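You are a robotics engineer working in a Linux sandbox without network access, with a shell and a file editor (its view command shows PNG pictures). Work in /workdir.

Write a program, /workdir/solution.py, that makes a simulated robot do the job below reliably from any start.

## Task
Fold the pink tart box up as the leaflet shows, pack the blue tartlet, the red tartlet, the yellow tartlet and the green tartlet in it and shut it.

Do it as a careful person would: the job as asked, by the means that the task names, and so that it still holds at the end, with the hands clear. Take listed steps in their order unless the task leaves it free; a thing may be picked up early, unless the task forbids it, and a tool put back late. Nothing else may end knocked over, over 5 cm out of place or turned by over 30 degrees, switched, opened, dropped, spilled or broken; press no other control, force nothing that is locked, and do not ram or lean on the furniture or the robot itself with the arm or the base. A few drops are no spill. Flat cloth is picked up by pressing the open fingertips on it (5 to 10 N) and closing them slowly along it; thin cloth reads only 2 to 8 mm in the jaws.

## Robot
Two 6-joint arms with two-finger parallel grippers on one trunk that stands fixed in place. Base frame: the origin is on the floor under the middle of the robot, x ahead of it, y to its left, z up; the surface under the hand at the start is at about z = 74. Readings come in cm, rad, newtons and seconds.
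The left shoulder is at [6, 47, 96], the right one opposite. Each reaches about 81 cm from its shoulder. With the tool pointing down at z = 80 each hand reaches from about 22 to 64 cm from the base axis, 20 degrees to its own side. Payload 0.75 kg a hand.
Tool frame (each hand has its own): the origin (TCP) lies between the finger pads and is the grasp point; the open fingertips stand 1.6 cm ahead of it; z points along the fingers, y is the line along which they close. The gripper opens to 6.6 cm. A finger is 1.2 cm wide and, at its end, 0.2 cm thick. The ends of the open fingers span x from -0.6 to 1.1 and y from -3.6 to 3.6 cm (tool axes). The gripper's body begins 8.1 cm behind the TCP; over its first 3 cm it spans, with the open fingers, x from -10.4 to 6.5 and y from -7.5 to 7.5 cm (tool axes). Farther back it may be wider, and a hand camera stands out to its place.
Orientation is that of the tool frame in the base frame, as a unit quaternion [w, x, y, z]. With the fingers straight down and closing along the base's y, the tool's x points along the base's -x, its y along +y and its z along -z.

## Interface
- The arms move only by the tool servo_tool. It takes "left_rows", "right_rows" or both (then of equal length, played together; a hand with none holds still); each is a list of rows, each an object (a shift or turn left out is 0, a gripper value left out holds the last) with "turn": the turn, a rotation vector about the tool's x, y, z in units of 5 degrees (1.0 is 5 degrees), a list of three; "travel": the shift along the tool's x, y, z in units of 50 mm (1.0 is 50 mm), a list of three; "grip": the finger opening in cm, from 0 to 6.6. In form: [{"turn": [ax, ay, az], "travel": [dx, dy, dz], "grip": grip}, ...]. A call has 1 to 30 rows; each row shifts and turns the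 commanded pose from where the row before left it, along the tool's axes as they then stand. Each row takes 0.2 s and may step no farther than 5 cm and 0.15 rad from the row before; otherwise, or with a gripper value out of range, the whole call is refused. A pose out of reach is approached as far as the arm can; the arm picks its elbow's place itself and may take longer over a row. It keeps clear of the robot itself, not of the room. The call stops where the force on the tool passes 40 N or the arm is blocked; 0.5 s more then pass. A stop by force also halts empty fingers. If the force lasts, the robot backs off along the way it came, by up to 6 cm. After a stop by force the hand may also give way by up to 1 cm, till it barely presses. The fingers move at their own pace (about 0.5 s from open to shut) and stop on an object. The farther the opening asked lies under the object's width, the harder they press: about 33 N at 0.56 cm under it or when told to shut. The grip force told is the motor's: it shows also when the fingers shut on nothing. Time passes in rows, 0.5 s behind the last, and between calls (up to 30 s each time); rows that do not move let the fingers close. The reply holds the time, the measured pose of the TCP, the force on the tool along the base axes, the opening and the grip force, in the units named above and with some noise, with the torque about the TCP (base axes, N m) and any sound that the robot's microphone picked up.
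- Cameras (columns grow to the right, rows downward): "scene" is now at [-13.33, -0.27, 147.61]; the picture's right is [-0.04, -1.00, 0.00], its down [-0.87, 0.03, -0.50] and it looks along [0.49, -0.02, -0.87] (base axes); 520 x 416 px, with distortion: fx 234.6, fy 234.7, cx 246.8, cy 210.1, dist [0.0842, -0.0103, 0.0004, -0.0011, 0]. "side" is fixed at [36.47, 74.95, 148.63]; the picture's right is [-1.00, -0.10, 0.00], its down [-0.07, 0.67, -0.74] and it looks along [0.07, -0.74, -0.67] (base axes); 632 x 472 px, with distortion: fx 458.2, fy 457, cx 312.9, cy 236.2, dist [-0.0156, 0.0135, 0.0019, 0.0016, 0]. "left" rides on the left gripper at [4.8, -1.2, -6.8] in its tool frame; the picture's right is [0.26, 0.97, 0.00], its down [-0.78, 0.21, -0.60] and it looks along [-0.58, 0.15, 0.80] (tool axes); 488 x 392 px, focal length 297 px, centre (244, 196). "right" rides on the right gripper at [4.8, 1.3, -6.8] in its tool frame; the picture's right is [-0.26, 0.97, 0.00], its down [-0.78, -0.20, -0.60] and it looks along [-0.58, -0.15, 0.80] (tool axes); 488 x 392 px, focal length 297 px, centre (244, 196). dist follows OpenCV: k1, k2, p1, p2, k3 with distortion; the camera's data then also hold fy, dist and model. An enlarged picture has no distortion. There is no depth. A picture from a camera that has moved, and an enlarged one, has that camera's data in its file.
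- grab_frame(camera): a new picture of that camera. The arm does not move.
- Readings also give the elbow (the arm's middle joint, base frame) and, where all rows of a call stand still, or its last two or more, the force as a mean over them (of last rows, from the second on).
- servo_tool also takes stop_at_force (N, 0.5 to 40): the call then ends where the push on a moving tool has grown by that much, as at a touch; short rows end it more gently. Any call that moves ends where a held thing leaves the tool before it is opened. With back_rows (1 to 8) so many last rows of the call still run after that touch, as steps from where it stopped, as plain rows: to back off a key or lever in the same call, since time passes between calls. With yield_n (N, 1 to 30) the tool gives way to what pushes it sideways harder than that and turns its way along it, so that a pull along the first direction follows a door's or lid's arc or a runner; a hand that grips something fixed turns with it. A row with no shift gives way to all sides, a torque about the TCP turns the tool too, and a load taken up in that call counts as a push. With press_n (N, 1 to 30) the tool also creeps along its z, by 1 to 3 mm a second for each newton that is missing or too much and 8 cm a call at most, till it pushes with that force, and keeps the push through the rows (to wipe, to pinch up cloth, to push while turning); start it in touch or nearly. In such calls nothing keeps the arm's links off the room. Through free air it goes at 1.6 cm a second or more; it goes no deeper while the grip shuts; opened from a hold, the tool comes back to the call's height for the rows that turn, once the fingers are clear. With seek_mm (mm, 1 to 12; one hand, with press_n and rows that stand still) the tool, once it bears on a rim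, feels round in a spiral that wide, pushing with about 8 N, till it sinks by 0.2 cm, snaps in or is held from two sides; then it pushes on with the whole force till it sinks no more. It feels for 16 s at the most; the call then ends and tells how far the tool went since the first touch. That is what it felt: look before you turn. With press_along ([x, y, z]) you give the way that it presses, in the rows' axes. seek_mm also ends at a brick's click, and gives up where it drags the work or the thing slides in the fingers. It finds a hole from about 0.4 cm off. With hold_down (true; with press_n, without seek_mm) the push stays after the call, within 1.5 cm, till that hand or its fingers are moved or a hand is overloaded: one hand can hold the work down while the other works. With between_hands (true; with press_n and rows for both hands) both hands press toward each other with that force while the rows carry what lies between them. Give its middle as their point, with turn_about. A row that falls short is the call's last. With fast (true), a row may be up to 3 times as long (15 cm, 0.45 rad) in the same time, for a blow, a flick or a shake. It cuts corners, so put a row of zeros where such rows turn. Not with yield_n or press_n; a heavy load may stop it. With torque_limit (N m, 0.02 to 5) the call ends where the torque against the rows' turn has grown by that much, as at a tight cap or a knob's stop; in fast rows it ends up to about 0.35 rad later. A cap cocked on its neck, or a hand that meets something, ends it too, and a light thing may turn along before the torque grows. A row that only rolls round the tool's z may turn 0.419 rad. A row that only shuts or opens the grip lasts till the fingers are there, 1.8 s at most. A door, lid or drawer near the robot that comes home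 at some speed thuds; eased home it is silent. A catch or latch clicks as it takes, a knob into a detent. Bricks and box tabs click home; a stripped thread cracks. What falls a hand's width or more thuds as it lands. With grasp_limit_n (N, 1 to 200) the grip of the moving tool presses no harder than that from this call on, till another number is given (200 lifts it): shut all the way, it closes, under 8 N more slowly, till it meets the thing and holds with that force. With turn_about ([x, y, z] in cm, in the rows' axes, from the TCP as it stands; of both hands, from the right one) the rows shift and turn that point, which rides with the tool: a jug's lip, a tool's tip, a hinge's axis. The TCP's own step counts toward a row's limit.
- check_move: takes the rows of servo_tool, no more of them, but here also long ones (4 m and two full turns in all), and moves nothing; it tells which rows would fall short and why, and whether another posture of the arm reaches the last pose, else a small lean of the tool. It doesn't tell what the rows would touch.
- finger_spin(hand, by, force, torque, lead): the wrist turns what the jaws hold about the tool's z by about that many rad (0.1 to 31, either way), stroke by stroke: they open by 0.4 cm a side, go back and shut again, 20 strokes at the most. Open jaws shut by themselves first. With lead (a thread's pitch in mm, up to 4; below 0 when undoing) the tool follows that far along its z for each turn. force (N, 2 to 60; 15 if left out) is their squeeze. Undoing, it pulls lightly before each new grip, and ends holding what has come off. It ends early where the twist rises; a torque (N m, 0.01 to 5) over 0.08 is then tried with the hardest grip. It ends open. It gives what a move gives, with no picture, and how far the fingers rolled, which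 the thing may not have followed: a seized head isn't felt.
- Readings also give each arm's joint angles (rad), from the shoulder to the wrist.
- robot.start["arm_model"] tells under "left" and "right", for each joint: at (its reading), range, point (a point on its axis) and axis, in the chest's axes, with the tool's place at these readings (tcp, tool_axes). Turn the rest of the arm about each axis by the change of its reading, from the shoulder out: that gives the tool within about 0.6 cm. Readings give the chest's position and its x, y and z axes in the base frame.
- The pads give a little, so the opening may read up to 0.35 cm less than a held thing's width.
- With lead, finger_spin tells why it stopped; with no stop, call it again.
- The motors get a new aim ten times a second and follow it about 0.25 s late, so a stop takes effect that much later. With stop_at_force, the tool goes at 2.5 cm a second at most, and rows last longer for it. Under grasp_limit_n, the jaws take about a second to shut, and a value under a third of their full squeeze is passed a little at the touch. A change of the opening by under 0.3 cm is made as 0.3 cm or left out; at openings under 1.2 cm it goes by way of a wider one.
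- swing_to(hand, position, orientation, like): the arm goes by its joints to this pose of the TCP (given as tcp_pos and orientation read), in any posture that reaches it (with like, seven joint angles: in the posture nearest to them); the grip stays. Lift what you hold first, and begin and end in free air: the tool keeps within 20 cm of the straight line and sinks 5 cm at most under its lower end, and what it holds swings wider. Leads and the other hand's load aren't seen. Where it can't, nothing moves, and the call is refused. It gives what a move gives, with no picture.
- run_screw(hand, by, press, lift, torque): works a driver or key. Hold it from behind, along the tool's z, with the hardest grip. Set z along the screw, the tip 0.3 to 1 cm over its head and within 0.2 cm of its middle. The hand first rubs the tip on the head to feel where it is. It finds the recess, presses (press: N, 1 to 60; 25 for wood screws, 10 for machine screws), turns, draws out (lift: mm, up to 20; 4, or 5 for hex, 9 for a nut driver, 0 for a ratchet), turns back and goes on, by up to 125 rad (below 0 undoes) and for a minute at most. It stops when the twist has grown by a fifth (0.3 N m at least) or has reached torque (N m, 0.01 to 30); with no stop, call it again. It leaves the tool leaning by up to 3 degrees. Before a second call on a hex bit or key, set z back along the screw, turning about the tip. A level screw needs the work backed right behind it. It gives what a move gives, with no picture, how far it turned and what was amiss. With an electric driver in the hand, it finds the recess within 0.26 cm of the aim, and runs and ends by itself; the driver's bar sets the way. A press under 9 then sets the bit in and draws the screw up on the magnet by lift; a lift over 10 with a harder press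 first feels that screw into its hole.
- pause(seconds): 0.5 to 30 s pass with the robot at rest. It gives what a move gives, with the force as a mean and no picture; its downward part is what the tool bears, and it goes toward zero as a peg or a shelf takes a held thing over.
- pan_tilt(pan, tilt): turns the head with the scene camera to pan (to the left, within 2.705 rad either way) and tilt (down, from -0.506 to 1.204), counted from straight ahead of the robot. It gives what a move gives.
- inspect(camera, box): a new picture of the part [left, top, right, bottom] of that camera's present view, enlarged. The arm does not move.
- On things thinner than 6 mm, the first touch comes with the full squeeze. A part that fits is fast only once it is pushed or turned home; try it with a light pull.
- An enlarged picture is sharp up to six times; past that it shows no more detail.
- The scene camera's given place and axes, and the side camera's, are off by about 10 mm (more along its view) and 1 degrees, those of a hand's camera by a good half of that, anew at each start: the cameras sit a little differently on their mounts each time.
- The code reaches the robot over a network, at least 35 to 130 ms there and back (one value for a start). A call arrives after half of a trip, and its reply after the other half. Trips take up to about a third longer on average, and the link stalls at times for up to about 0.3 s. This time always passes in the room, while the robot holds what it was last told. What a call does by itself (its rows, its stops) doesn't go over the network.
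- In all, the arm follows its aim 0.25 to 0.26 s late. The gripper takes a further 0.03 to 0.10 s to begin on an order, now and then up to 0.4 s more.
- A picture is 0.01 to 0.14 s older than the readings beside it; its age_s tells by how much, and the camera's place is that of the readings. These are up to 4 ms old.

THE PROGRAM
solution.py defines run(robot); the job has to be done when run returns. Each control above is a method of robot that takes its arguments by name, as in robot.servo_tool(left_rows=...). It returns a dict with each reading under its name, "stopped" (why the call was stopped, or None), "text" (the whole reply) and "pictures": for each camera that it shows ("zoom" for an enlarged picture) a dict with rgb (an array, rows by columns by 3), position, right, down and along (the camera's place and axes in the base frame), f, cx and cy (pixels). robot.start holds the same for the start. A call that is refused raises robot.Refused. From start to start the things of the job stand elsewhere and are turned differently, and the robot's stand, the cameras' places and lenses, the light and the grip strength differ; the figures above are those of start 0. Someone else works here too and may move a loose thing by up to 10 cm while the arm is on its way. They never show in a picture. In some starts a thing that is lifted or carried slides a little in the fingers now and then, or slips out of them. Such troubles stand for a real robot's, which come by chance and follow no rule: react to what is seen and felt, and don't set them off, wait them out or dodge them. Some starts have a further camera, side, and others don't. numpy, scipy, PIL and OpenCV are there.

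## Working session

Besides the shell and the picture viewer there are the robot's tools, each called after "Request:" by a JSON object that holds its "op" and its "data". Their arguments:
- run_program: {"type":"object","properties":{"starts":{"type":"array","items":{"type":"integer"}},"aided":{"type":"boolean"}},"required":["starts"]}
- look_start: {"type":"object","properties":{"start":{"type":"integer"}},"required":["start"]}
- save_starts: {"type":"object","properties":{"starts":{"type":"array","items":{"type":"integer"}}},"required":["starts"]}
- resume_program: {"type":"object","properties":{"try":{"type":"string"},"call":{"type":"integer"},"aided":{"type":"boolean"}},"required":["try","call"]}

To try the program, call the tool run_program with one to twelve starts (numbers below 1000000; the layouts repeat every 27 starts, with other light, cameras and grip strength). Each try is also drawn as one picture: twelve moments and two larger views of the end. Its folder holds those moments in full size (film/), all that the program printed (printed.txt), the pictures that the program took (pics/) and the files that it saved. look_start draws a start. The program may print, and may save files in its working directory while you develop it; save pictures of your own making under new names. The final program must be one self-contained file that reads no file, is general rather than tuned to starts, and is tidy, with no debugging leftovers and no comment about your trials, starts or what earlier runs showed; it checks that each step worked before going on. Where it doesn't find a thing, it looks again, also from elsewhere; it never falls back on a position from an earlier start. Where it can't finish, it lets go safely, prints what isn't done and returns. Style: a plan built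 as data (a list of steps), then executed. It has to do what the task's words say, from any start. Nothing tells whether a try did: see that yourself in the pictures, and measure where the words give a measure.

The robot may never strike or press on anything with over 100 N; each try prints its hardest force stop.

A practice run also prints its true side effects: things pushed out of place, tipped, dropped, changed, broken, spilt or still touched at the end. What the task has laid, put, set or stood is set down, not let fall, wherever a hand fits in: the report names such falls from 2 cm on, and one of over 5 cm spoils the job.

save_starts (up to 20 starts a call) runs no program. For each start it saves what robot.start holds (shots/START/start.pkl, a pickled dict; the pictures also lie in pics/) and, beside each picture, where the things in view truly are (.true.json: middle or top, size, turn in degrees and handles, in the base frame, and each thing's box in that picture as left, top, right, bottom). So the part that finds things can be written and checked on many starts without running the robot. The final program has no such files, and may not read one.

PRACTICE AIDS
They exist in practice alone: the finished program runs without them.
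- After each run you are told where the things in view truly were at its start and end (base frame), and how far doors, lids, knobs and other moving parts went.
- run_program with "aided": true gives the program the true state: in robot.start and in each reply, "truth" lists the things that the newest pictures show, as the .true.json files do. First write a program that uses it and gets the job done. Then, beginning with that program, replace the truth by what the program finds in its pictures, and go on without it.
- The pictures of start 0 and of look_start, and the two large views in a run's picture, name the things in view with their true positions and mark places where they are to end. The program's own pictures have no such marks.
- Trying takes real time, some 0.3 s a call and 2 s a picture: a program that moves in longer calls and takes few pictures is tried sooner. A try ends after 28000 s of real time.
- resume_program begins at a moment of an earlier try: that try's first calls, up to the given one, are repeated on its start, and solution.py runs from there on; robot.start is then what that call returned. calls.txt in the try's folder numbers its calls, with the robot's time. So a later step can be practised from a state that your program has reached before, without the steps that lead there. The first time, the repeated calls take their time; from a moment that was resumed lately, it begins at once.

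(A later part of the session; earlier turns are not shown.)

```bash
cd /workdir && ls && ls fin keep && wc -l fin/*.py && cat fin/plan.py
```

```text
__pycache__
dev
fin
keep
pics
runs
shots
snap
solution.py
start0
fin:
bench.py
box.py
calib.py
fold.py
head.py
kin.py
lid.py
pack.py
plan.py
rig.py
see.py
tart.py
track.py

keep:
dev048
fin052
fin055
fin058
fin061
fin062
fin065
fin066
fin067
fin068
fin070
solution052_traced.py
solution062.py
solution067.py
  316 fin/bench.py
  107 fin/box.py
   58 fin/calib.py
  241 fin/fold.py
    1 fin/head.py
  123 fin/kin.py
  172 fin/lid.py
  316 fin/pack.py
  144 fin/plan.py
  234 fin/rig.py
   41 fin/see.py
  111 fin/tart.py
  106 fin/track.py
 1970 total
def find_box(bench):
    """Finds the flat blank, turning the head where it is not in view, and corrects the head camera's place by its known shape."""
    bench.park(*SIDE)
    for pan, tilt in ((0, 1.0), (0.25, 1.1), (-0.25, 1.1), (0, 1.1)):
        box = search_box(bench.rig.scene_picture(TABLE_VIEW), bench.box, np.radians(np.arange(0, 360, 4)))
        bench.calibration.add_place(box)
        if bench.calibration.add_view(bench.rig.scene_picture(apply(box.frame, BOX_VIEW)), box, (24, 12, 6, 3)):
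            bench.box = bench.calibration.adjust()
            bench.look()
            return
        bench.rig.turn_head(pan, tilt)
    raise Failed("the blank is not to be seen")


def calibrate(bench):
    """Shows the flat blank to both hands' cameras from several sides, and works out the arms' and cameras' errors."""
    bench.park(*SIDE)
    rig, calibration, picture = bench.rig, bench.calibration, bench.look()
    begun, middle, seen = len(calibration.views), apply(bench.B, [0, 7, 0]), dict.fromkeys(SIDE, 0)
    calibration.add_place(bench.box)
    calibration.add_view(picture, bench.box, (6, 3))
    bench.leaflet = find_leaflet(rig.scene_picture(TABLE_VIEW))

    def view(hand, swerve, lean, roll, distance, back):
        s, arm = SIDE[hand], bench.arm[hand]
        R = outreach(arm, middle, lean, roll * s, swerve * s)
        x, y, z = middle - unit(R @ [-0.4, 0, 0.9]) * distance - back * unit((middle - arm.kin.shoulder) * [1, 1, 0])
        return Goal(frame(R, [np.clip(x, 22, 48), middle[1] + s * max(s * (y - middle[1]), 13), max(z, TABLE + 11)]), OPEN)
    for pose in ((0, 0, 0, 20), (-11, 29, 52, 17), (11, 17, -40, 17), (0, 9, 86, 15), (0, 9, -74, 15)):
        options = {hand: [view(hand, *pose, back) for back in range(0, 20, 2)] for hand in SIDE}
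        options = {hand: [goal for goal in goals if bench.leeway(hand, [goal]).min() > 0.5] for hand, goals in options.items()}
        stage = {hand: goals[0] for hand, goals in options.items() if goals}
        if stage:
            rig.run([stage], 3.0, joints=True)
            for hand in stage:
                seen[hand] += calibration.add_view(rig.hand_picture(hand), bench.box, (40, 25, 12, 6, 3))
            bench.box = calibration.adjust()
    bench.park(*SIDE)
    before = bench.box.place
    bench.look()
    if min(seen.values()) < 3 or np.abs((bench.box.place - before) * (1, 1, 20)).max() > 0.4:
        del calibration.views[begun:]
        raise Failed("the cameras do not agree on where the blank lies")
    bench.leaflet = find_leaflet(rig.scene_picture(TABLE_VIEW))


def stands(bench, ranges):
    """Whether hinges are seen to stand within their ranges of degrees, if need be with the free hands out of the view."""
    for hands in ([], [hand for hand in SIDE if not bench.holds(hand)]):
        bench.park(*hands)
        bench.look(tuple(ranges))
        if all(low <= bench.box.angle[name] <= high for name, (low, high) in ranges.items()):
            return True
    return False


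def lies_at(bench, spot):
    bench.look()
    return np.all(np.less(bench.astray(spot), (2, 4)))


def is_clear(bench):
    return not in_the_way(bench)


def is_locked(bench):
    if bench.locked:
        bench.expect({"front wall": 90, "wall top": 86, "inner wall": 94})
    bench.look(*[] if bench.locked else [("front wall", "inner wall"), ("wall top",)])
    return bench.locked


def lies_open(bench):
    return all([stands(bench, {"back wall": (-5, 8), "lid": (-5, 12)}), stands(bench, {"flap": (42, 75)})])


def is_shut(bench):
    return stands(bench, {"back wall": (82, 98), "lid": (88, 100)}) and stands(bench, {"flap": (45, 135)})


FAR = Spot(-4.0, 0.8, 16.5, (-14, 14), 33.0)
NEAR = Spot(-4.0, 0, 11.5, (-14, 14), 38.4)
FAR_WING = Spot(-2.0, 0, 15.5, (17, 28), 33.0)
NEAR_WING = Spot(-2.0, 0, 11.5, (-14, 14), 38.4)
SPOTS = {"far": FAR, "near": NEAR}
WING_SPOTS = {"far": FAR_WING, "near": NEAR_WING}

ON_BASE = {"front": Hold("back", [(0, 36, -90)], (0, 5.5)), "back": Hold("front", [(0, -20, -90)], (0, -1.5))}
IN_TRAY = {"front": Hold("back", [(0, 22, 90)], (0, 2)), "back": Hold("front", [(0, -20, -90)], (0, -0.5))}
ON_LID = Hold("front", [(-30, -20, 45), (-30, -25, 45), (-35, -20, 45), (-20, -25, 45), (-25, -32, 45)], (-2.5, 15.5))

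Step = namedtuple("Step", "name action check hold spot", defaults=(None, None, None))
PLAN = [
    Step("find the blank", find_box),
    Step("calibrate the arms", calibrate),
    Step("set tartlets out of the way", clear_table, is_clear),
    Step("lay the blank square", partial(Bench.drag, spot=FAR), partial(lies_at, spot=FAR)),
    Step("calibrate the arms at the work place", calibrate),
    *[Step(f"fold up the {way} side",
           partial(crease, name=f"{way} side", role="front", stances=leaning(-1), places=(-3.5, -5, -2), rest=90.5, force=4.0),
           partial(stands, ranges={f"{way} side": (82, 104)}), ON_BASE["front"], SPOTS[way]) for way in WAYS],
    *[Step(f"turn in the {way} {end} ear", partial(tuck, way=way, end=end, rest=89),
           partial(stands, ranges={f"{way} {end} ear": (80, 105)}), ON_BASE[end], SPOTS[way]) for end in ENDS for way in WAYS],
    Step("fold up the front wall", raise_front,
         partial(stands, ranges={"front wall": (35, 95), "inner wall": (-20, 120)}), IN_TRAY["front"], NEAR),
    Step("roll the inner wall over and lock its tabs", lock_front, is_locked, IN_TRAY["front"], NEAR),
    *[Step(f"crease the {way} wing",
           partial(crease, name=f"{way} wing", role="back", stances=leaning(1), places=(23.5, 25, 22), rest=95.5, force=3.0),
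           partial(stands, ranges={f"{way} wing": (88, 112)}), ON_LID, WING_SPOTS[way]) for way in WAYS],
    Step("fold up the back wall and crease the flap", partial(raise_back, rest=55.5), lies_open, IN_TRAY["back"], NEAR_WING),
    *[Step(f"pack the {colour} tartlet", partial(pack, colour=colour), partial(is_packed, colour=colour)) for colour in GLAZE],
    Step("shut the lid", shut_lid, is_shut),
]
ATTEMPTS = 4


def carry_out(bench, step):
    """Tries a step till its check is passed. Gives None then, and else what went wrong last."""
    trouble = None
    for _ in range(ATTEMPTS):
        try:
            if trouble and step.check and step.check(bench):
                return None
            if step.hold:
                bench.hold(step.hold, step.spot, 2.5 if trouble else 5.0)
            step.action(bench)
            if step.check is None or step.check(bench):
                return None
            trouble = "it did not come out as it should"
        except (Failed, ValueError, IndexError, cv2.error, bench.rig.robot.Refused) as failure:
            trouble = str(failure)
            bench.let_go()
    return trouble


def run(robot):
    bench = Bench(robot)
    for i, step in enumerate(PLAN):
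        trouble = carry_out(bench, step)
        if trouble:
            bench.let_go()
            print(f"Could not {step.name}: {trouble}. Not done: " + "; ".join(later.name for later in PLAN[i:]) + ".")
            return
    print("The box is folded, packed and shut.")
```

```bash
cd /workdir && cat fin/fold.py && cat fin/lid.py && cat dev/build.sh
```

```text
SET = 0.66


def leaning(end):
    """Stances with the wrist leant toward an end of the box, the fingers closing along x."""
    return [(0, end * lean, end * roll) for roll in (90, -90) for lean in (12, 20, 5, 25, 0, 30)]


def prying(bench, how, hinge, out, width, angle, short=0.0, down=0.0, squeeze=0.0):
    """The hand astride a flat panel, rocked by an angle over its inner fingertip; the outer one is short of the edge by so much."""
    R, grip = rot(np.cross(out, UP) * np.radians(angle - 3)) @ stance(*how), min(width + 1.5, OPEN)
    goal = bench.goal(R, hinge + out * (width + short - grip) + UP * MID, grip, -out, -UP * down)
    goal.grip -= squeeze
    return goal


def pry(bench, name, hand, how, hinge, angle=31):
    """Lifts a flat panel's edge: slides one fingertip up to it, bears on the other behind the hinge, and rocks the hand
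    with a growing pinch."""
    arm, out, width = bench.arm[hand], PANELS[name].out, PANELS[name].width
    at, far = partial(prying, bench, how, hinge, out, width), out[0] > 0

    def rocked(a, down):
        """At a far edge the pinch makes the arm yield toward its own side, which the aim makes up for."""
        goal = at(a, -0.25, down, 3)
        goal.at = shifted(goal.at, -Y * SIDE[hand] * far * (0.35 + a / 60))
        return goal
    for hardest in (7.5, 10, 8.5):
        bench.hover(hand, at(0, 0.5))
        bench.run(hand, [at(0, 0.5), at(0, 0.5, 3), at(0, -0.25, 3), at(0, -0.25, 6)], rows=3)
        down = np.clip(20 - np.linalg.norm(arm.force) / 2, 4, 15 if far else 10.5)
        bench.run(hand, [at(0, -0.25, down)], rows=3)
        for pinch, angles in ((3.5, [0] * 6 + [*np.linspace(0.5, 4, 8)]), (5.5, np.linspace(5, 11, 5)),
                              (hardest, np.linspace(13, angle, 10))):
            bench.run(hand, [rocked(a, down) for a in angles], grasp_limit_n=pinch)
        bench.rig.wait(5)
        held, eased = arm.width > width - 1.0, min(arm.width + 0.1, OPEN)
        bench.run(hand, [Goal(grip=eased, push=arm.push / 2), Goal(grip=eased, push=-UP), at(angle, 0.5, 1)], rows=3)
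        bench.run(hand, [at(2, 0.5)], rows=3, grasp_limit_n=200)
        if held:
            return
        bench.rise(hand)
        bench.look((name,))
        if bench.box.angle[name] > 20:
            return bench.hover(hand, at(2, 0.5), 0.0)
    raise Failed(f"the {name}'s edge could not be lifted")


def sweeping(bench, how, hinge, out, width, angle, force=0.0):
    """The outer fingertip behind a panel that is raised by an angle."""
    along, normal = arc(out, angle), arc(out, angle + 90)
    if angle < 90:
        point = hinge + along * (width - min((90 - angle) / 45, 1)) - UP * 1.3 + out * MID
    else:
        point = hinge + along * (width - 1.3) - normal * MID
    point[2] = max(point[2], 0.25)
    return bench.goal(stance(*how), point, width + 0.7, out, normal * force * min(angle / 90, 1))


def overbend(bench, name, rest):
    """The angle at which a panel has to be held for it to come to rest at another; a crease keeps the share SET of a bend."""
    now = bench.box.angle[name]
    again = name in bench.overbent and now > 45
    bench.overbent[name] = min(bench.overbent[name] + (rest - now) / SET if again else rest / SET + 18, 172)
    return bench.overbent[name]


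def crease(bench, name, role, stances, places, rest, force):
    """Pries a flat panel up, takes it round its hinge, and holds it overbent till the crease has set."""
    hand, panel, now = getattr(bench, role), PANELS[name], bench.box.angle[name]
    out, width, angle = panel.out, panel.width, overbend(bench, name, rest)

    def clear(how, hinge):
        return bench.goal(stance(*how), hinge + arc(out, min(rest, 90)) * (width - 0.5) + out * 1.5, width + 0.7, out)

    def path(option):
        rock, *pose = option
        goals = [prying(bench, *pose, out, width, a) for a in np.linspace(0, rock, 4)]
        goals += [sweeping(bench, *pose, out, width, a) for a in (45, 90, 120, angle)]
        return goals + [clear(*pose), raised(clear(*pose), 3), raised(goals[0], 10)]
    hinges = [panel.root + np.abs(np.cross(out, UP)) * along for along in places]
    rock, how, hinge = bench.choose(hand, path, [(rock, how, hinge) for rock in (32, 27) for hinge in hinges for how in stances], 0.5)
    at = partial(sweeping, bench, how, hinge, out, width, force=force)
    if now < 25:
        pry(bench, name, hand, how, hinge, rock)
        bench.expect({name: max(bench.box.angle[name], 13)})
        bench.look()
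    else:
        bench.hover(hand, prying(bench, how, hinge, out, width, 2, 0.5) if now < 60 else at(now - 30), 0.0)
    bench.run(hand, [at(max(now - 30, 15))], 0.5)
    bench.run(hand, [at(a) for a in np.r_[np.arange(max(21, now - 25), 90, 7.0), np.linspace(90, angle, 9)]])
    bench.insist(hand, at(angle), arc(out, angle + 90))
    bench.expect({name: rest})
    bench.run(hand, [at(a, force=0) for a in np.linspace(angle, rest + 10, 5)] + [clear(how, hinge)])
    bench.rise(hand)


def tuck(bench, way, end, rest):
    """Turns an ear in with the outer finger, then pinches it against its side till the crease has set."""
    hand, name, e, outward = getattr(bench, end), f"{way} {end} ear", ENDS[end], WAYS[way] * X
    root, now, angle = outward * 8.16 + [0, e * 7.82, 1.8], bench.box.angle[name], min(overbend(bench, name, rest), 160)

    def along(a):
        return e * Y * np.cos(np.radians(a)) - outward * np.sin(np.radians(a))

    def turn(how, a, gap=0.0):
        point = root + along(a) * 4.3 - along(a + 90) * (MID + gap)
        return bench.goal(stance(*how), point, min(OPEN, 3.0 - min(a, 0) / 12), outward, along(a + 90) * max(a, 0) / 90, -e * Y)

    def pinch(how, a, gap=0.0):
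        point = root + along(a) * 4.3 - along(a + 90) * (MID + gap)
        grip = min(OPEN, (root - point) @ outward + MID + max(135 - a, 0) / 25)
        return bench.goal(stance(*how), point, grip, -outward, corner=-e * Y)
    how = bench.choose(hand, lambda how: [turn(how, -45, 1.6), turn(how, 95), pinch(how, 28, 1.2), pinch(how, 90), pinch(how, angle)],
                       [(0, e * lean, e * 90) for lean in (24, 20)])
    turn, pinch = partial(turn, how), partial(pinch, how)
    if now < 45:
        bench.hover(hand, turn(-45, 1.6), 0.0, settle=False)
        bench.run(hand, [turn(-30, 1.0), turn(-15, 0.4)] + [turn(a) for a in range(0, 101, 10)], 0.9)
        bench.rig.wait(3)
        bench.run(hand, [turn(80), turn(60), turn(40), turn(35, 0.5)])
        bench.rise(hand, height=9.5)
    bench.hover(hand, pinch(28, 1.2), 0.0, 9.5 if now < 45 else 12.0)
    bench.run(hand, [pinch(a) for a in np.linspace(45, angle, 15)])
    bench.rig.wait(9)
    bench.expect({name: rest})
    bench.run(hand, [pinch(a) for a in np.linspace(angle, 90, 5)] + [pinch(85, 1.0)])
    bench.rise(hand)


def inner_wall(wall, bend, reach):
    """A point of the inner wall, with the front wall raised by one angle and the inner wall bent from it by another."""
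    top = wall + np.interp(bend, [0, 110, 180], [0, 18, 75])
    return np.array([0, -8.16, MID]) + arc(-Y, wall) * 5.7 + arc(-Y, top) * 0.67 + arc(-Y, wall + bend) * reach


def raise_front(bench):
    """Takes the inner wall by its faces, stands the front wall up by it, and holds it till the crease has set."""
    hand, panel = bench.front, PANELS["inner wall"]
    how = bench.choose(hand, lambda how: [prying(bench, how, panel.root, -Y, panel.width, a) for a in (0, 16, 31)],
                       [(x, 0, 0) for x in (0, -10, 10)])

    def lift(wall, bend, lap, grip):
        point = inner_wall(wall, bend, panel.width - min((90 - wall - bend) / 45, 1)) - UP * lap - Y * MID
        point[2] = max(point[2], 0.25)
        return bench.goal(stance(*how), point, grip, -Y)

    def carry(wall, bend, grip, force):
        return bench.goal(stance(how[0], wall + bend - 90, how[2]), inner_wall(wall, bend, 2.9), grip, push=Y * force)
    if bench.box.angle["front wall"] + bench.box.angle["inner wall"] < 25:
        pry(bench, "inner wall", hand, how, panel.root)
    else:
        bench.hover(hand, prying(bench, how, panel.root, -Y, panel.width, 2, 0.5), 0.0)
    bench.run(hand, [lift(0, 15, 1.3, 6.0)], 0.5)
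    bench.run(hand, through(lift, (0, 15, 1.3, 6.0), (0, 35, 1.3, 5.0), (3, 60, 1.6, 3.5), (10, 80, 2.4, 1.6), n=5), 0.6)
    bench.run(hand, [carry(10, 80, 0, 1)], rows=4)
    bench.run(hand, through(carry, (10, 80, 0, 1), (50, 42, 0, 2), (86, 10, 0, 2), n=7))
    bench.rig.wait(8)
    bench.expect({"front wall": 49, "inner wall": 28})
    bench.run(hand, through(carry, (86, 10, 0, 2), (55, 22, 0, 0), (55, 22, 3, 0)))
    bench.run(hand, [Goal(bench.arm[hand].goal() @ frame(p=[0, 0, -4.5]))])
    bench.rise(hand, height=16.0)


def roll_over(bench):
    """Curls the inner wall over the ears with one finger while the other backs the front wall, and pinches it."""
    hand, x, now = bench.front, 3.5, bench.box.angle

    def at(wall, bend, lean, slack):
        normal = arc(-Y, wall + bend + 90)
        point = inner_wall(wall, bend, 3.7) - normal * (MID + 0.2 * (wall + bend < 150)) + X * x
        grip = min(OPEN, max(point[1] + 8.16 + MID, 0.95) / np.cos(np.radians(lean)) + slack)
        return bench.goal(stance(0, -lean, 0), point, grip, Y, normal * min(bend, 100, 200 - bend) / 40)

    def backing(wall):
        return bench.goal(stance(0, -50, 0), [x, -8.16, MID] + arc(-Y, wall) * 4.5 - arc(-Y, wall + 90) * MID, OPEN, -Y, Y * wall / 45)
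    if now["wall top"] + now["inner wall"] < 55:
        keys = [(28, 10, 35, 4), (51, 12, 35, 4), (72, 28, 35, 4), (86, 48, 35, 3), (90, 85, 32, 0.8), (90, 125, 24, 0.6)]
        path, above = [at(*keys[0])] + through(at, *keys[:4]) + through(at, *keys[3:], n=6), UP * 6 - Y
    else:
        keys = [(90, 80, 35, 0.1), (90, 125, 24, 0.2)]
        path, above = through(backing, [now["front wall"] - 8], [88], n=8) + [at(*keys[0])] + through(at, *keys, n=7), UP * 4 - Y * 5
    bench.choose(hand, lambda _: path[::3], [None])
    bench.hover(hand, Goal(shifted(path[0].at, bench.B[:3, :3] @ above), path[0].grip), 0.0, 15.0, settle=False)
    bench.run(hand, [Goal(path[0].at)])
    bench.run(hand, path[1:], 0.8)
    bench.expect({"front wall": 90, "wall top": 59, "inner wall": 121})
    bench.park(bench.back)
    bench.run(hand, through(at, keys[-1], (90, 150, 8, 0.6), (90, 165, 0, 0.3)), rows=2)
    bench.run(hand, [bench.goal(stance(), [x, -7.82, 2.3], 0, push=-UP * 5)], rows=10)


def pressing(bench, how, y, up=0.0):
    """The shut fingers' ends on the wall top, their lower corner at y."""
    return bench.goal(stance(*how), [-5.5, y, 6.1 + up])


def press_top(bench, how, y):
    """Presses on the wall top while the pinch is eased, till the tabs click.
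    Gives the side to which the fingers slid off, if they did."""
    hand, pincher = bench.back, bench.front
    bench.run(hand, [pressing(bench, how, y, 1.0)])
    bench.rig.settle(hand)
    bench.plant(hand, pressing(bench, how, y), 8)
    bench.run(pincher, [Goal(grip=0)], rows=3, grasp_limit_n=6)
    for reading, grip in ((20, 0), (25, 0), (30, 0), (32, 0), (32, 0.95), (33, 0.95), (33, 1.25), (33, 0)):
        tip = apply(inv(bench.B) @ bench.arm[hand].pose(), [0, 0, TIP])
        if bench.locked:
            break
        if tip[2] < 5.4:
            return np.sign(tip[1] + 7.8)
        bench.bear(hand, reading)
        bench.run(pincher, [Goal(grip=grip)])
        bench.rig.wait(4)
    return 0


def lock_front(bench):
    """Rolls the inner wall over, and presses its top down till the tabs are heard to click into their slots."""
    hand, pincher = bench.back, bench.front
    roll_over(bench)
    bench.look()
    y = (apply(inv(bench.B) @ bench.arm[pincher].pose(), [0, 0, TIP])[1] - 7.75) / 2 + 0.35

    def away(how):
        return Goal(shifted(pressing(bench, how, y, 5).at, bench.B[:3, :3] @ [-3, 3, 0]), 0)
    how = bench.choose(hand, lambda how: [pressing(bench, how, y), pressing(bench, how, y, 1.5), away(how)],
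                       [(-30, 15, -90), (-30, 20, -90), (-35, 20, -90)])
    bench.travel(hand, away(how))
    for _ in range(3):
        slid = press_top(bench, how, y)
        if not slid:
            break
        bench.run(hand, [Goal(), raised(Goal(bench.arm[hand].pose()), 3.5)], rows=3)
        y -= 0.35 * slid
    bench.run(pincher, [Goal(grip=2.6 if bench.locked else OPEN)] * 3)
    bench.run(hand, [Goal(), pressing(bench, how, y, 1.5)], rows=3)
    bench.run(hand, [away(how)], 3.0)
    bench.run(pincher, [Goal(shifted(bench.arm[pincher].pose(), UP * 7))], grasp_limit_n=200)
    bench.park(hand)
    bench.park(pincher)
def cover(wall, lid, along=15.3, flap=0.0, reach=0.0):
    """A point of the lid or its flap, with the back wall, the lid and the flap each raised by their angle."""
    return np.array([0, 8.16, MID]) + arc(Y, wall) * 5.7 + arc(Y, wall + lid) * along + arc(Y, wall + lid + flap) * reach


def draw_upright(bench, hand):
    """Moves the hand that holds the flap till the back wall is seen upright; tells whether it is."""
    bench.expect({"back wall": 90, "lid": 30, "flap": -32})
    bench.look(("back wall", "lid"))
    for _ in range(2):
        wall, lid = bench.box.angle["back wall"], bench.box.angle["lid"]
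        miss = bench.B[:3, :3] @ (cover(92, 29) - cover(wall, lid))
        if wall < 86 and np.linalg.norm(miss) < 2.5:
            bench.run(hand, [Goal(shifted(bench.arm[hand].goal(), miss))], 0.3)
            bench.look(("back wall", "lid"))
    return bench.box.angle["back wall"] > 80


def raise_back(bench, rest):
    """Takes the flap by its faces and stands the back wall and the lid up by it. Nothing holds them there,
    so it lays them open again for the packing, with the flap overbent till its crease has set."""
    hand, panel, now = bench.back, PANELS["flap"], bench.box.angle
    keys, bent = [(0, 0, 30), (20, 12, 25), (55, 24, 15), (92, 29, 10)], (0, 0, 90 - min(overbend(bench, "flap", rest), 115))

    def scoop(how, short, lean, grip):
        return bench.goal(stance(how[0], lean, how[2]), panel.root + Y * (panel.width - short) + UP * 0.35, grip, Y)

    def carry(how, wall, lid, lean, grip=0.0, reach=2.4):
        point = cover(wall, lid, flap=90 - lean - wall - lid, reach=reach)
        return bench.goal(stance(how[0] - wall / 8, lean, how[2]), point, grip)

    def path(how):
        rocking = [prying(bench, how, panel.root, Y, panel.width, a) for a in (0, 16, 31)]
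        return rocking + [scoop(how, -0.6, lean, 4) for lean in (10, 20, 30)] + [carry(how, *key) for key in keys + [bent]]
    how = bench.choose(hand, path, [(x, 0, roll) for x in (0, -5, 5) for roll in (0, 180)], 0.6)
    scoop, carry, begin = partial(scoop, how), partial(carry, how), (0, 3, 30)
    if now["back wall"] + now["lid"] + now["flap"] < 45:
        pry(bench, "flap", hand, how, panel.root)
        bench.run(hand, through(scoop, (-0.6, 0, 6.3), (-0.6, 30, 4)))
        bench.run(hand, [scoop(1.0, 30, 4), carry(*begin, 1.6)], 0.4)
    else:
        begin = now["back wall"], now["lid"], np.clip(90 - now["back wall"] - now["lid"] - now["flap"], 10, 30)
        bench.hover(hand, carry(*begin, OPEN, 8), 0.0, 28.0, settle=False)
        bench.run(hand, [carry(*begin, OPEN)])
    bench.run(hand, [carry(*begin)], rows=5)
    if bench.arm[hand].width < 0.1:
        raise Failed("the flap is not between the fingers")
    bench.run(hand, through(carry, begin, *[key for key in keys if key[0] > begin[0]], n=10))
    upright = draw_upright(bench, hand)
    bench.run(hand, through(carry, *keys[::-1], n=10))
    bench.expect({"back wall": 1, "lid": 4, "flap": rest if upright else 30})
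    if upright:
        bench.run(hand, through(carry, keys[0], bent, n=10))
        bench.rig.wait(16)
        bench.run(hand, through(carry, bent, keys[0]))
    bench.run(hand, [carry(*keys[0], 3.0), carry(*keys[0], 5.0, 8)], rows=3)
    bench.park(hand)
    if not upright:
        raise Failed("the back wall did not come upright")


def behind_lid(bench, wall, lid, along, lean, force, roll):
    """The shut fingers against the outer face of the lid."""
    normal = arc(Y, wall + lid + 90)
    return bench.goal(stance(0, lean, roll), cover(wall, lid, along) - normal * MID, push=normal * force, corner=normal)


def astride(bench, lid, force, backing=0.0, gap=0.0):
    """One fingertip on the lid and the other behind the back wall's top."""
    normal = arc(Y, 180 + lid)
    upper = cover(90, lid, 5.3) - normal * MID
    way = np.array([0, 8.16 + MID + gap, 4.8]) - upper
    R = stance(0, np.degrees(np.arctan2(-way[2], way[1])), 0)
    return bench.goal(R, upper, np.linalg.norm(way), -Y, normal * force - Y * backing, np.zeros(3))


def steady(bench):
    """Lays the open fingers across the front wall's top and bears down on it."""
    R = stance(0, -56, 90)

    def at():
        return bench.goal(R, np.array([0, -7.45, 6.0]) + unit(R @ [-0.324, 0, 1]), 5.0)
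    bench.hover(bench.front, at(), 3.0, settle=False)
    bench.look()
    bench.run(bench.front, [raised(at(), 1.0)])
    bench.rig.settle(bench.front)
    bench.plant(bench.front, at(), 13)
    bench.look()


def lift_lid(bench):
    """Lifts the lid by a wing till the creases have set enough for a finger to get under it."""
    hand = bench.back

    def at(how, wall, lid, grip=0.0, height=3.0):
        point = cover(wall, lid, 8.5) + arc(Y, wall + lid + 90) * height + X * 7.5 * how[0]
        return bench.goal(stance(0, 10 - (wall + lid) * 0.45, how[1]), point, grip, corner=np.zeros(3))
    how = bench.choose(hand, lambda how: [at(how, 0, 0, 3), at(how, 54, 29)], list(product((-1, 1), (90, -90))), 0.4)
    at, now = partial(at, how), (bench.box.angle["back wall"], bench.box.angle["lid"])
    bench.hover(hand, at(*now, 3), 0.0, 16.0)
    bench.run(hand, [at(*now)], rows=7, grasp_limit_n=8)
    bench.run(hand, through(at, now, (54, 29), n=24))
    bench.rig.wait(18)
    bench.expect({"back wall": 8, "lid": 10})
    bench.run(hand, through(at, (54, 29), (17, 7), n=12) + [at(17, 7, 3)] * 3)
    bench.run(hand, [at(17, 7, 3, 9)], grasp_limit_n=200)
    bench.rise(hand, height=21.0)


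def stand_lid(bench):
    """Gets a finger behind the lid, stands the back wall up, and lays the lid over till the wings are in."""
    hand, at, over = bench.back, partial(behind_lid, bench), partial(astride, bench)
    wall, lid = bench.box.angle["back wall"], max(bench.box.angle["lid"], 28)
    if wall < 40:
        rising = [(7, 3, 12.6, 56, 0, -90), (25, 12, 12.6, 56, 0.3, -90), (84, 26, 12.6, 50, 0.8, -90)]
        turning = [rising[-1], (90, 27, 9, 48, 1.0, -45), (91, 28, 6, 46, 1.5, 0)]
    else:
        rising = [(wall - 25, lid - 10, 6, 46, 0, 0), (91, lid, 6, 46, 1.5, 0)]
        turning = rising[-1:] * 2
    away = Goal(shifted(at(*rising[0]).at, bench.B[:3, 1] * 8), 0)
    bench.choose(hand, lambda _: [away, over(54, 2)] + [at(*key) for key in rising + turning], [None])
    bench.hover(hand, away, 0.0, 21.0, settle=False)
    bench.run(hand, [at(*rising[0])])
    bench.expect({"back wall": 90, "lid": 55})
    bench.run(hand, through(at, *rising, n=16), 1.0)
    bench.rig.wait(6)
    bench.run(hand, through(at, *turning, n=14), 1.0)
    bench.run(hand, [over(lid, 1.8, 0, 1.8)], rows=6)
    bench.run(hand, through(over, (lid, 1.8, 0, 1.8), (54, 2.2, 0, 0.1), n=12))
    bench.rig.wait(4)


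def lay_lid(bench):
    """Bends the flap in with one hand while the other backs the box and lays the lid down."""
    hand, guide, over = bench.back, bench.front, partial(astride, bench)
    rest, sag = bench.box.angle["flap"], np.clip(bench.box.angle["lid"] - 55.5, 0, 8)

    def flap(lid, angle, gap=0.0, force=0.0):
        normal = arc(Y, 180 + lid + angle)
        point = cover(90, lid, 15.3, angle, 3.2) - normal * (MID + gap)
        return bench.goal(stance(0, -56, 90), point, 5.0, corner=Y, push=normal * force)

    def both(lid, angle, force, raise_by):
        return {hand: over(lid - 2 - raise_by, 2 + max(lid - 60, 0) / 8, force), guide: flap(lid, angle, 0, force)}
    T, outward = bench.arm[guide].goal(), -bench.B[:3, 1]
    bench.run(hand, [over(54 - sag, 2.2, 0, 0.1)], rows=2)
    round_flap = [Goal(shifted(T, UP * up + outward * out)) for up, out in ((1.5, 0), (2.5, 6), (7.5, 7))]
    bench.run(guide, [Goal(), *round_flap, flap(57, rest - 25, 3.0), flap(57, rest, 1.2)], 1.5, rows=2)
    bench.rig.run(through(both, (57, rest, 0, sag), (60, 108, 2.5, sag), n=14), 1.0)
    bench.rig.run(through(both, (60, 108, 2.5, sag), (75, 108, 2.5, 0), n=12), 1.0)
    bench.rig.run([{hand: over(79, 5), guide: flap(75, 100, 0.3)},
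                   {guide: Goal(shifted(flap(75, 100).at, UP * 1.5 + outward * 5))}], 1.0, rows=4)
    bench.expect({"lid": 91, "flap": 88})
    bench.run(hand, through(over, (79, 5, 0, 0), (91, 9, 0, 0.3), n=10))
    bench.rig.wait(10)
    bench.run(hand, [over(90, 0, 0, 0.7)], rows=4)
    bench.park(*SIDE)
    bench.rig.wait(6)


def shut_lid(bench):
    bench.park(*SIDE)
    bench.look()
    steady(bench)
    if bench.box.angle["back wall"] + bench.box.angle["lid"] < 20:
        lift_lid(bench)
        bench.look(("back wall", "lid"))
        if bench.box.angle["back wall"] + bench.box.angle["lid"] < 13:
            raise Failed("the lid slipped from the fingers")
    stand_lid(bench)
    bench.look(("lid",), ("flap",))
    lay_lid(bench)
#!/bin/bash
# build.sh [STOP]: with a number, a traced build that ends after that step; without, the final file
cd /workdir; { for f in head kin box see track tart rig calib bench fold lid pack plan; do cat fin/$f.py; [ $f = plan ] || { echo; [ $f = head ] || echo; }; done; if [ -n "$1" ]; then echo "STOP=$1"; cat dev/trace.py; fi; } > solution.py
python3 -m py_compile solution.py
```

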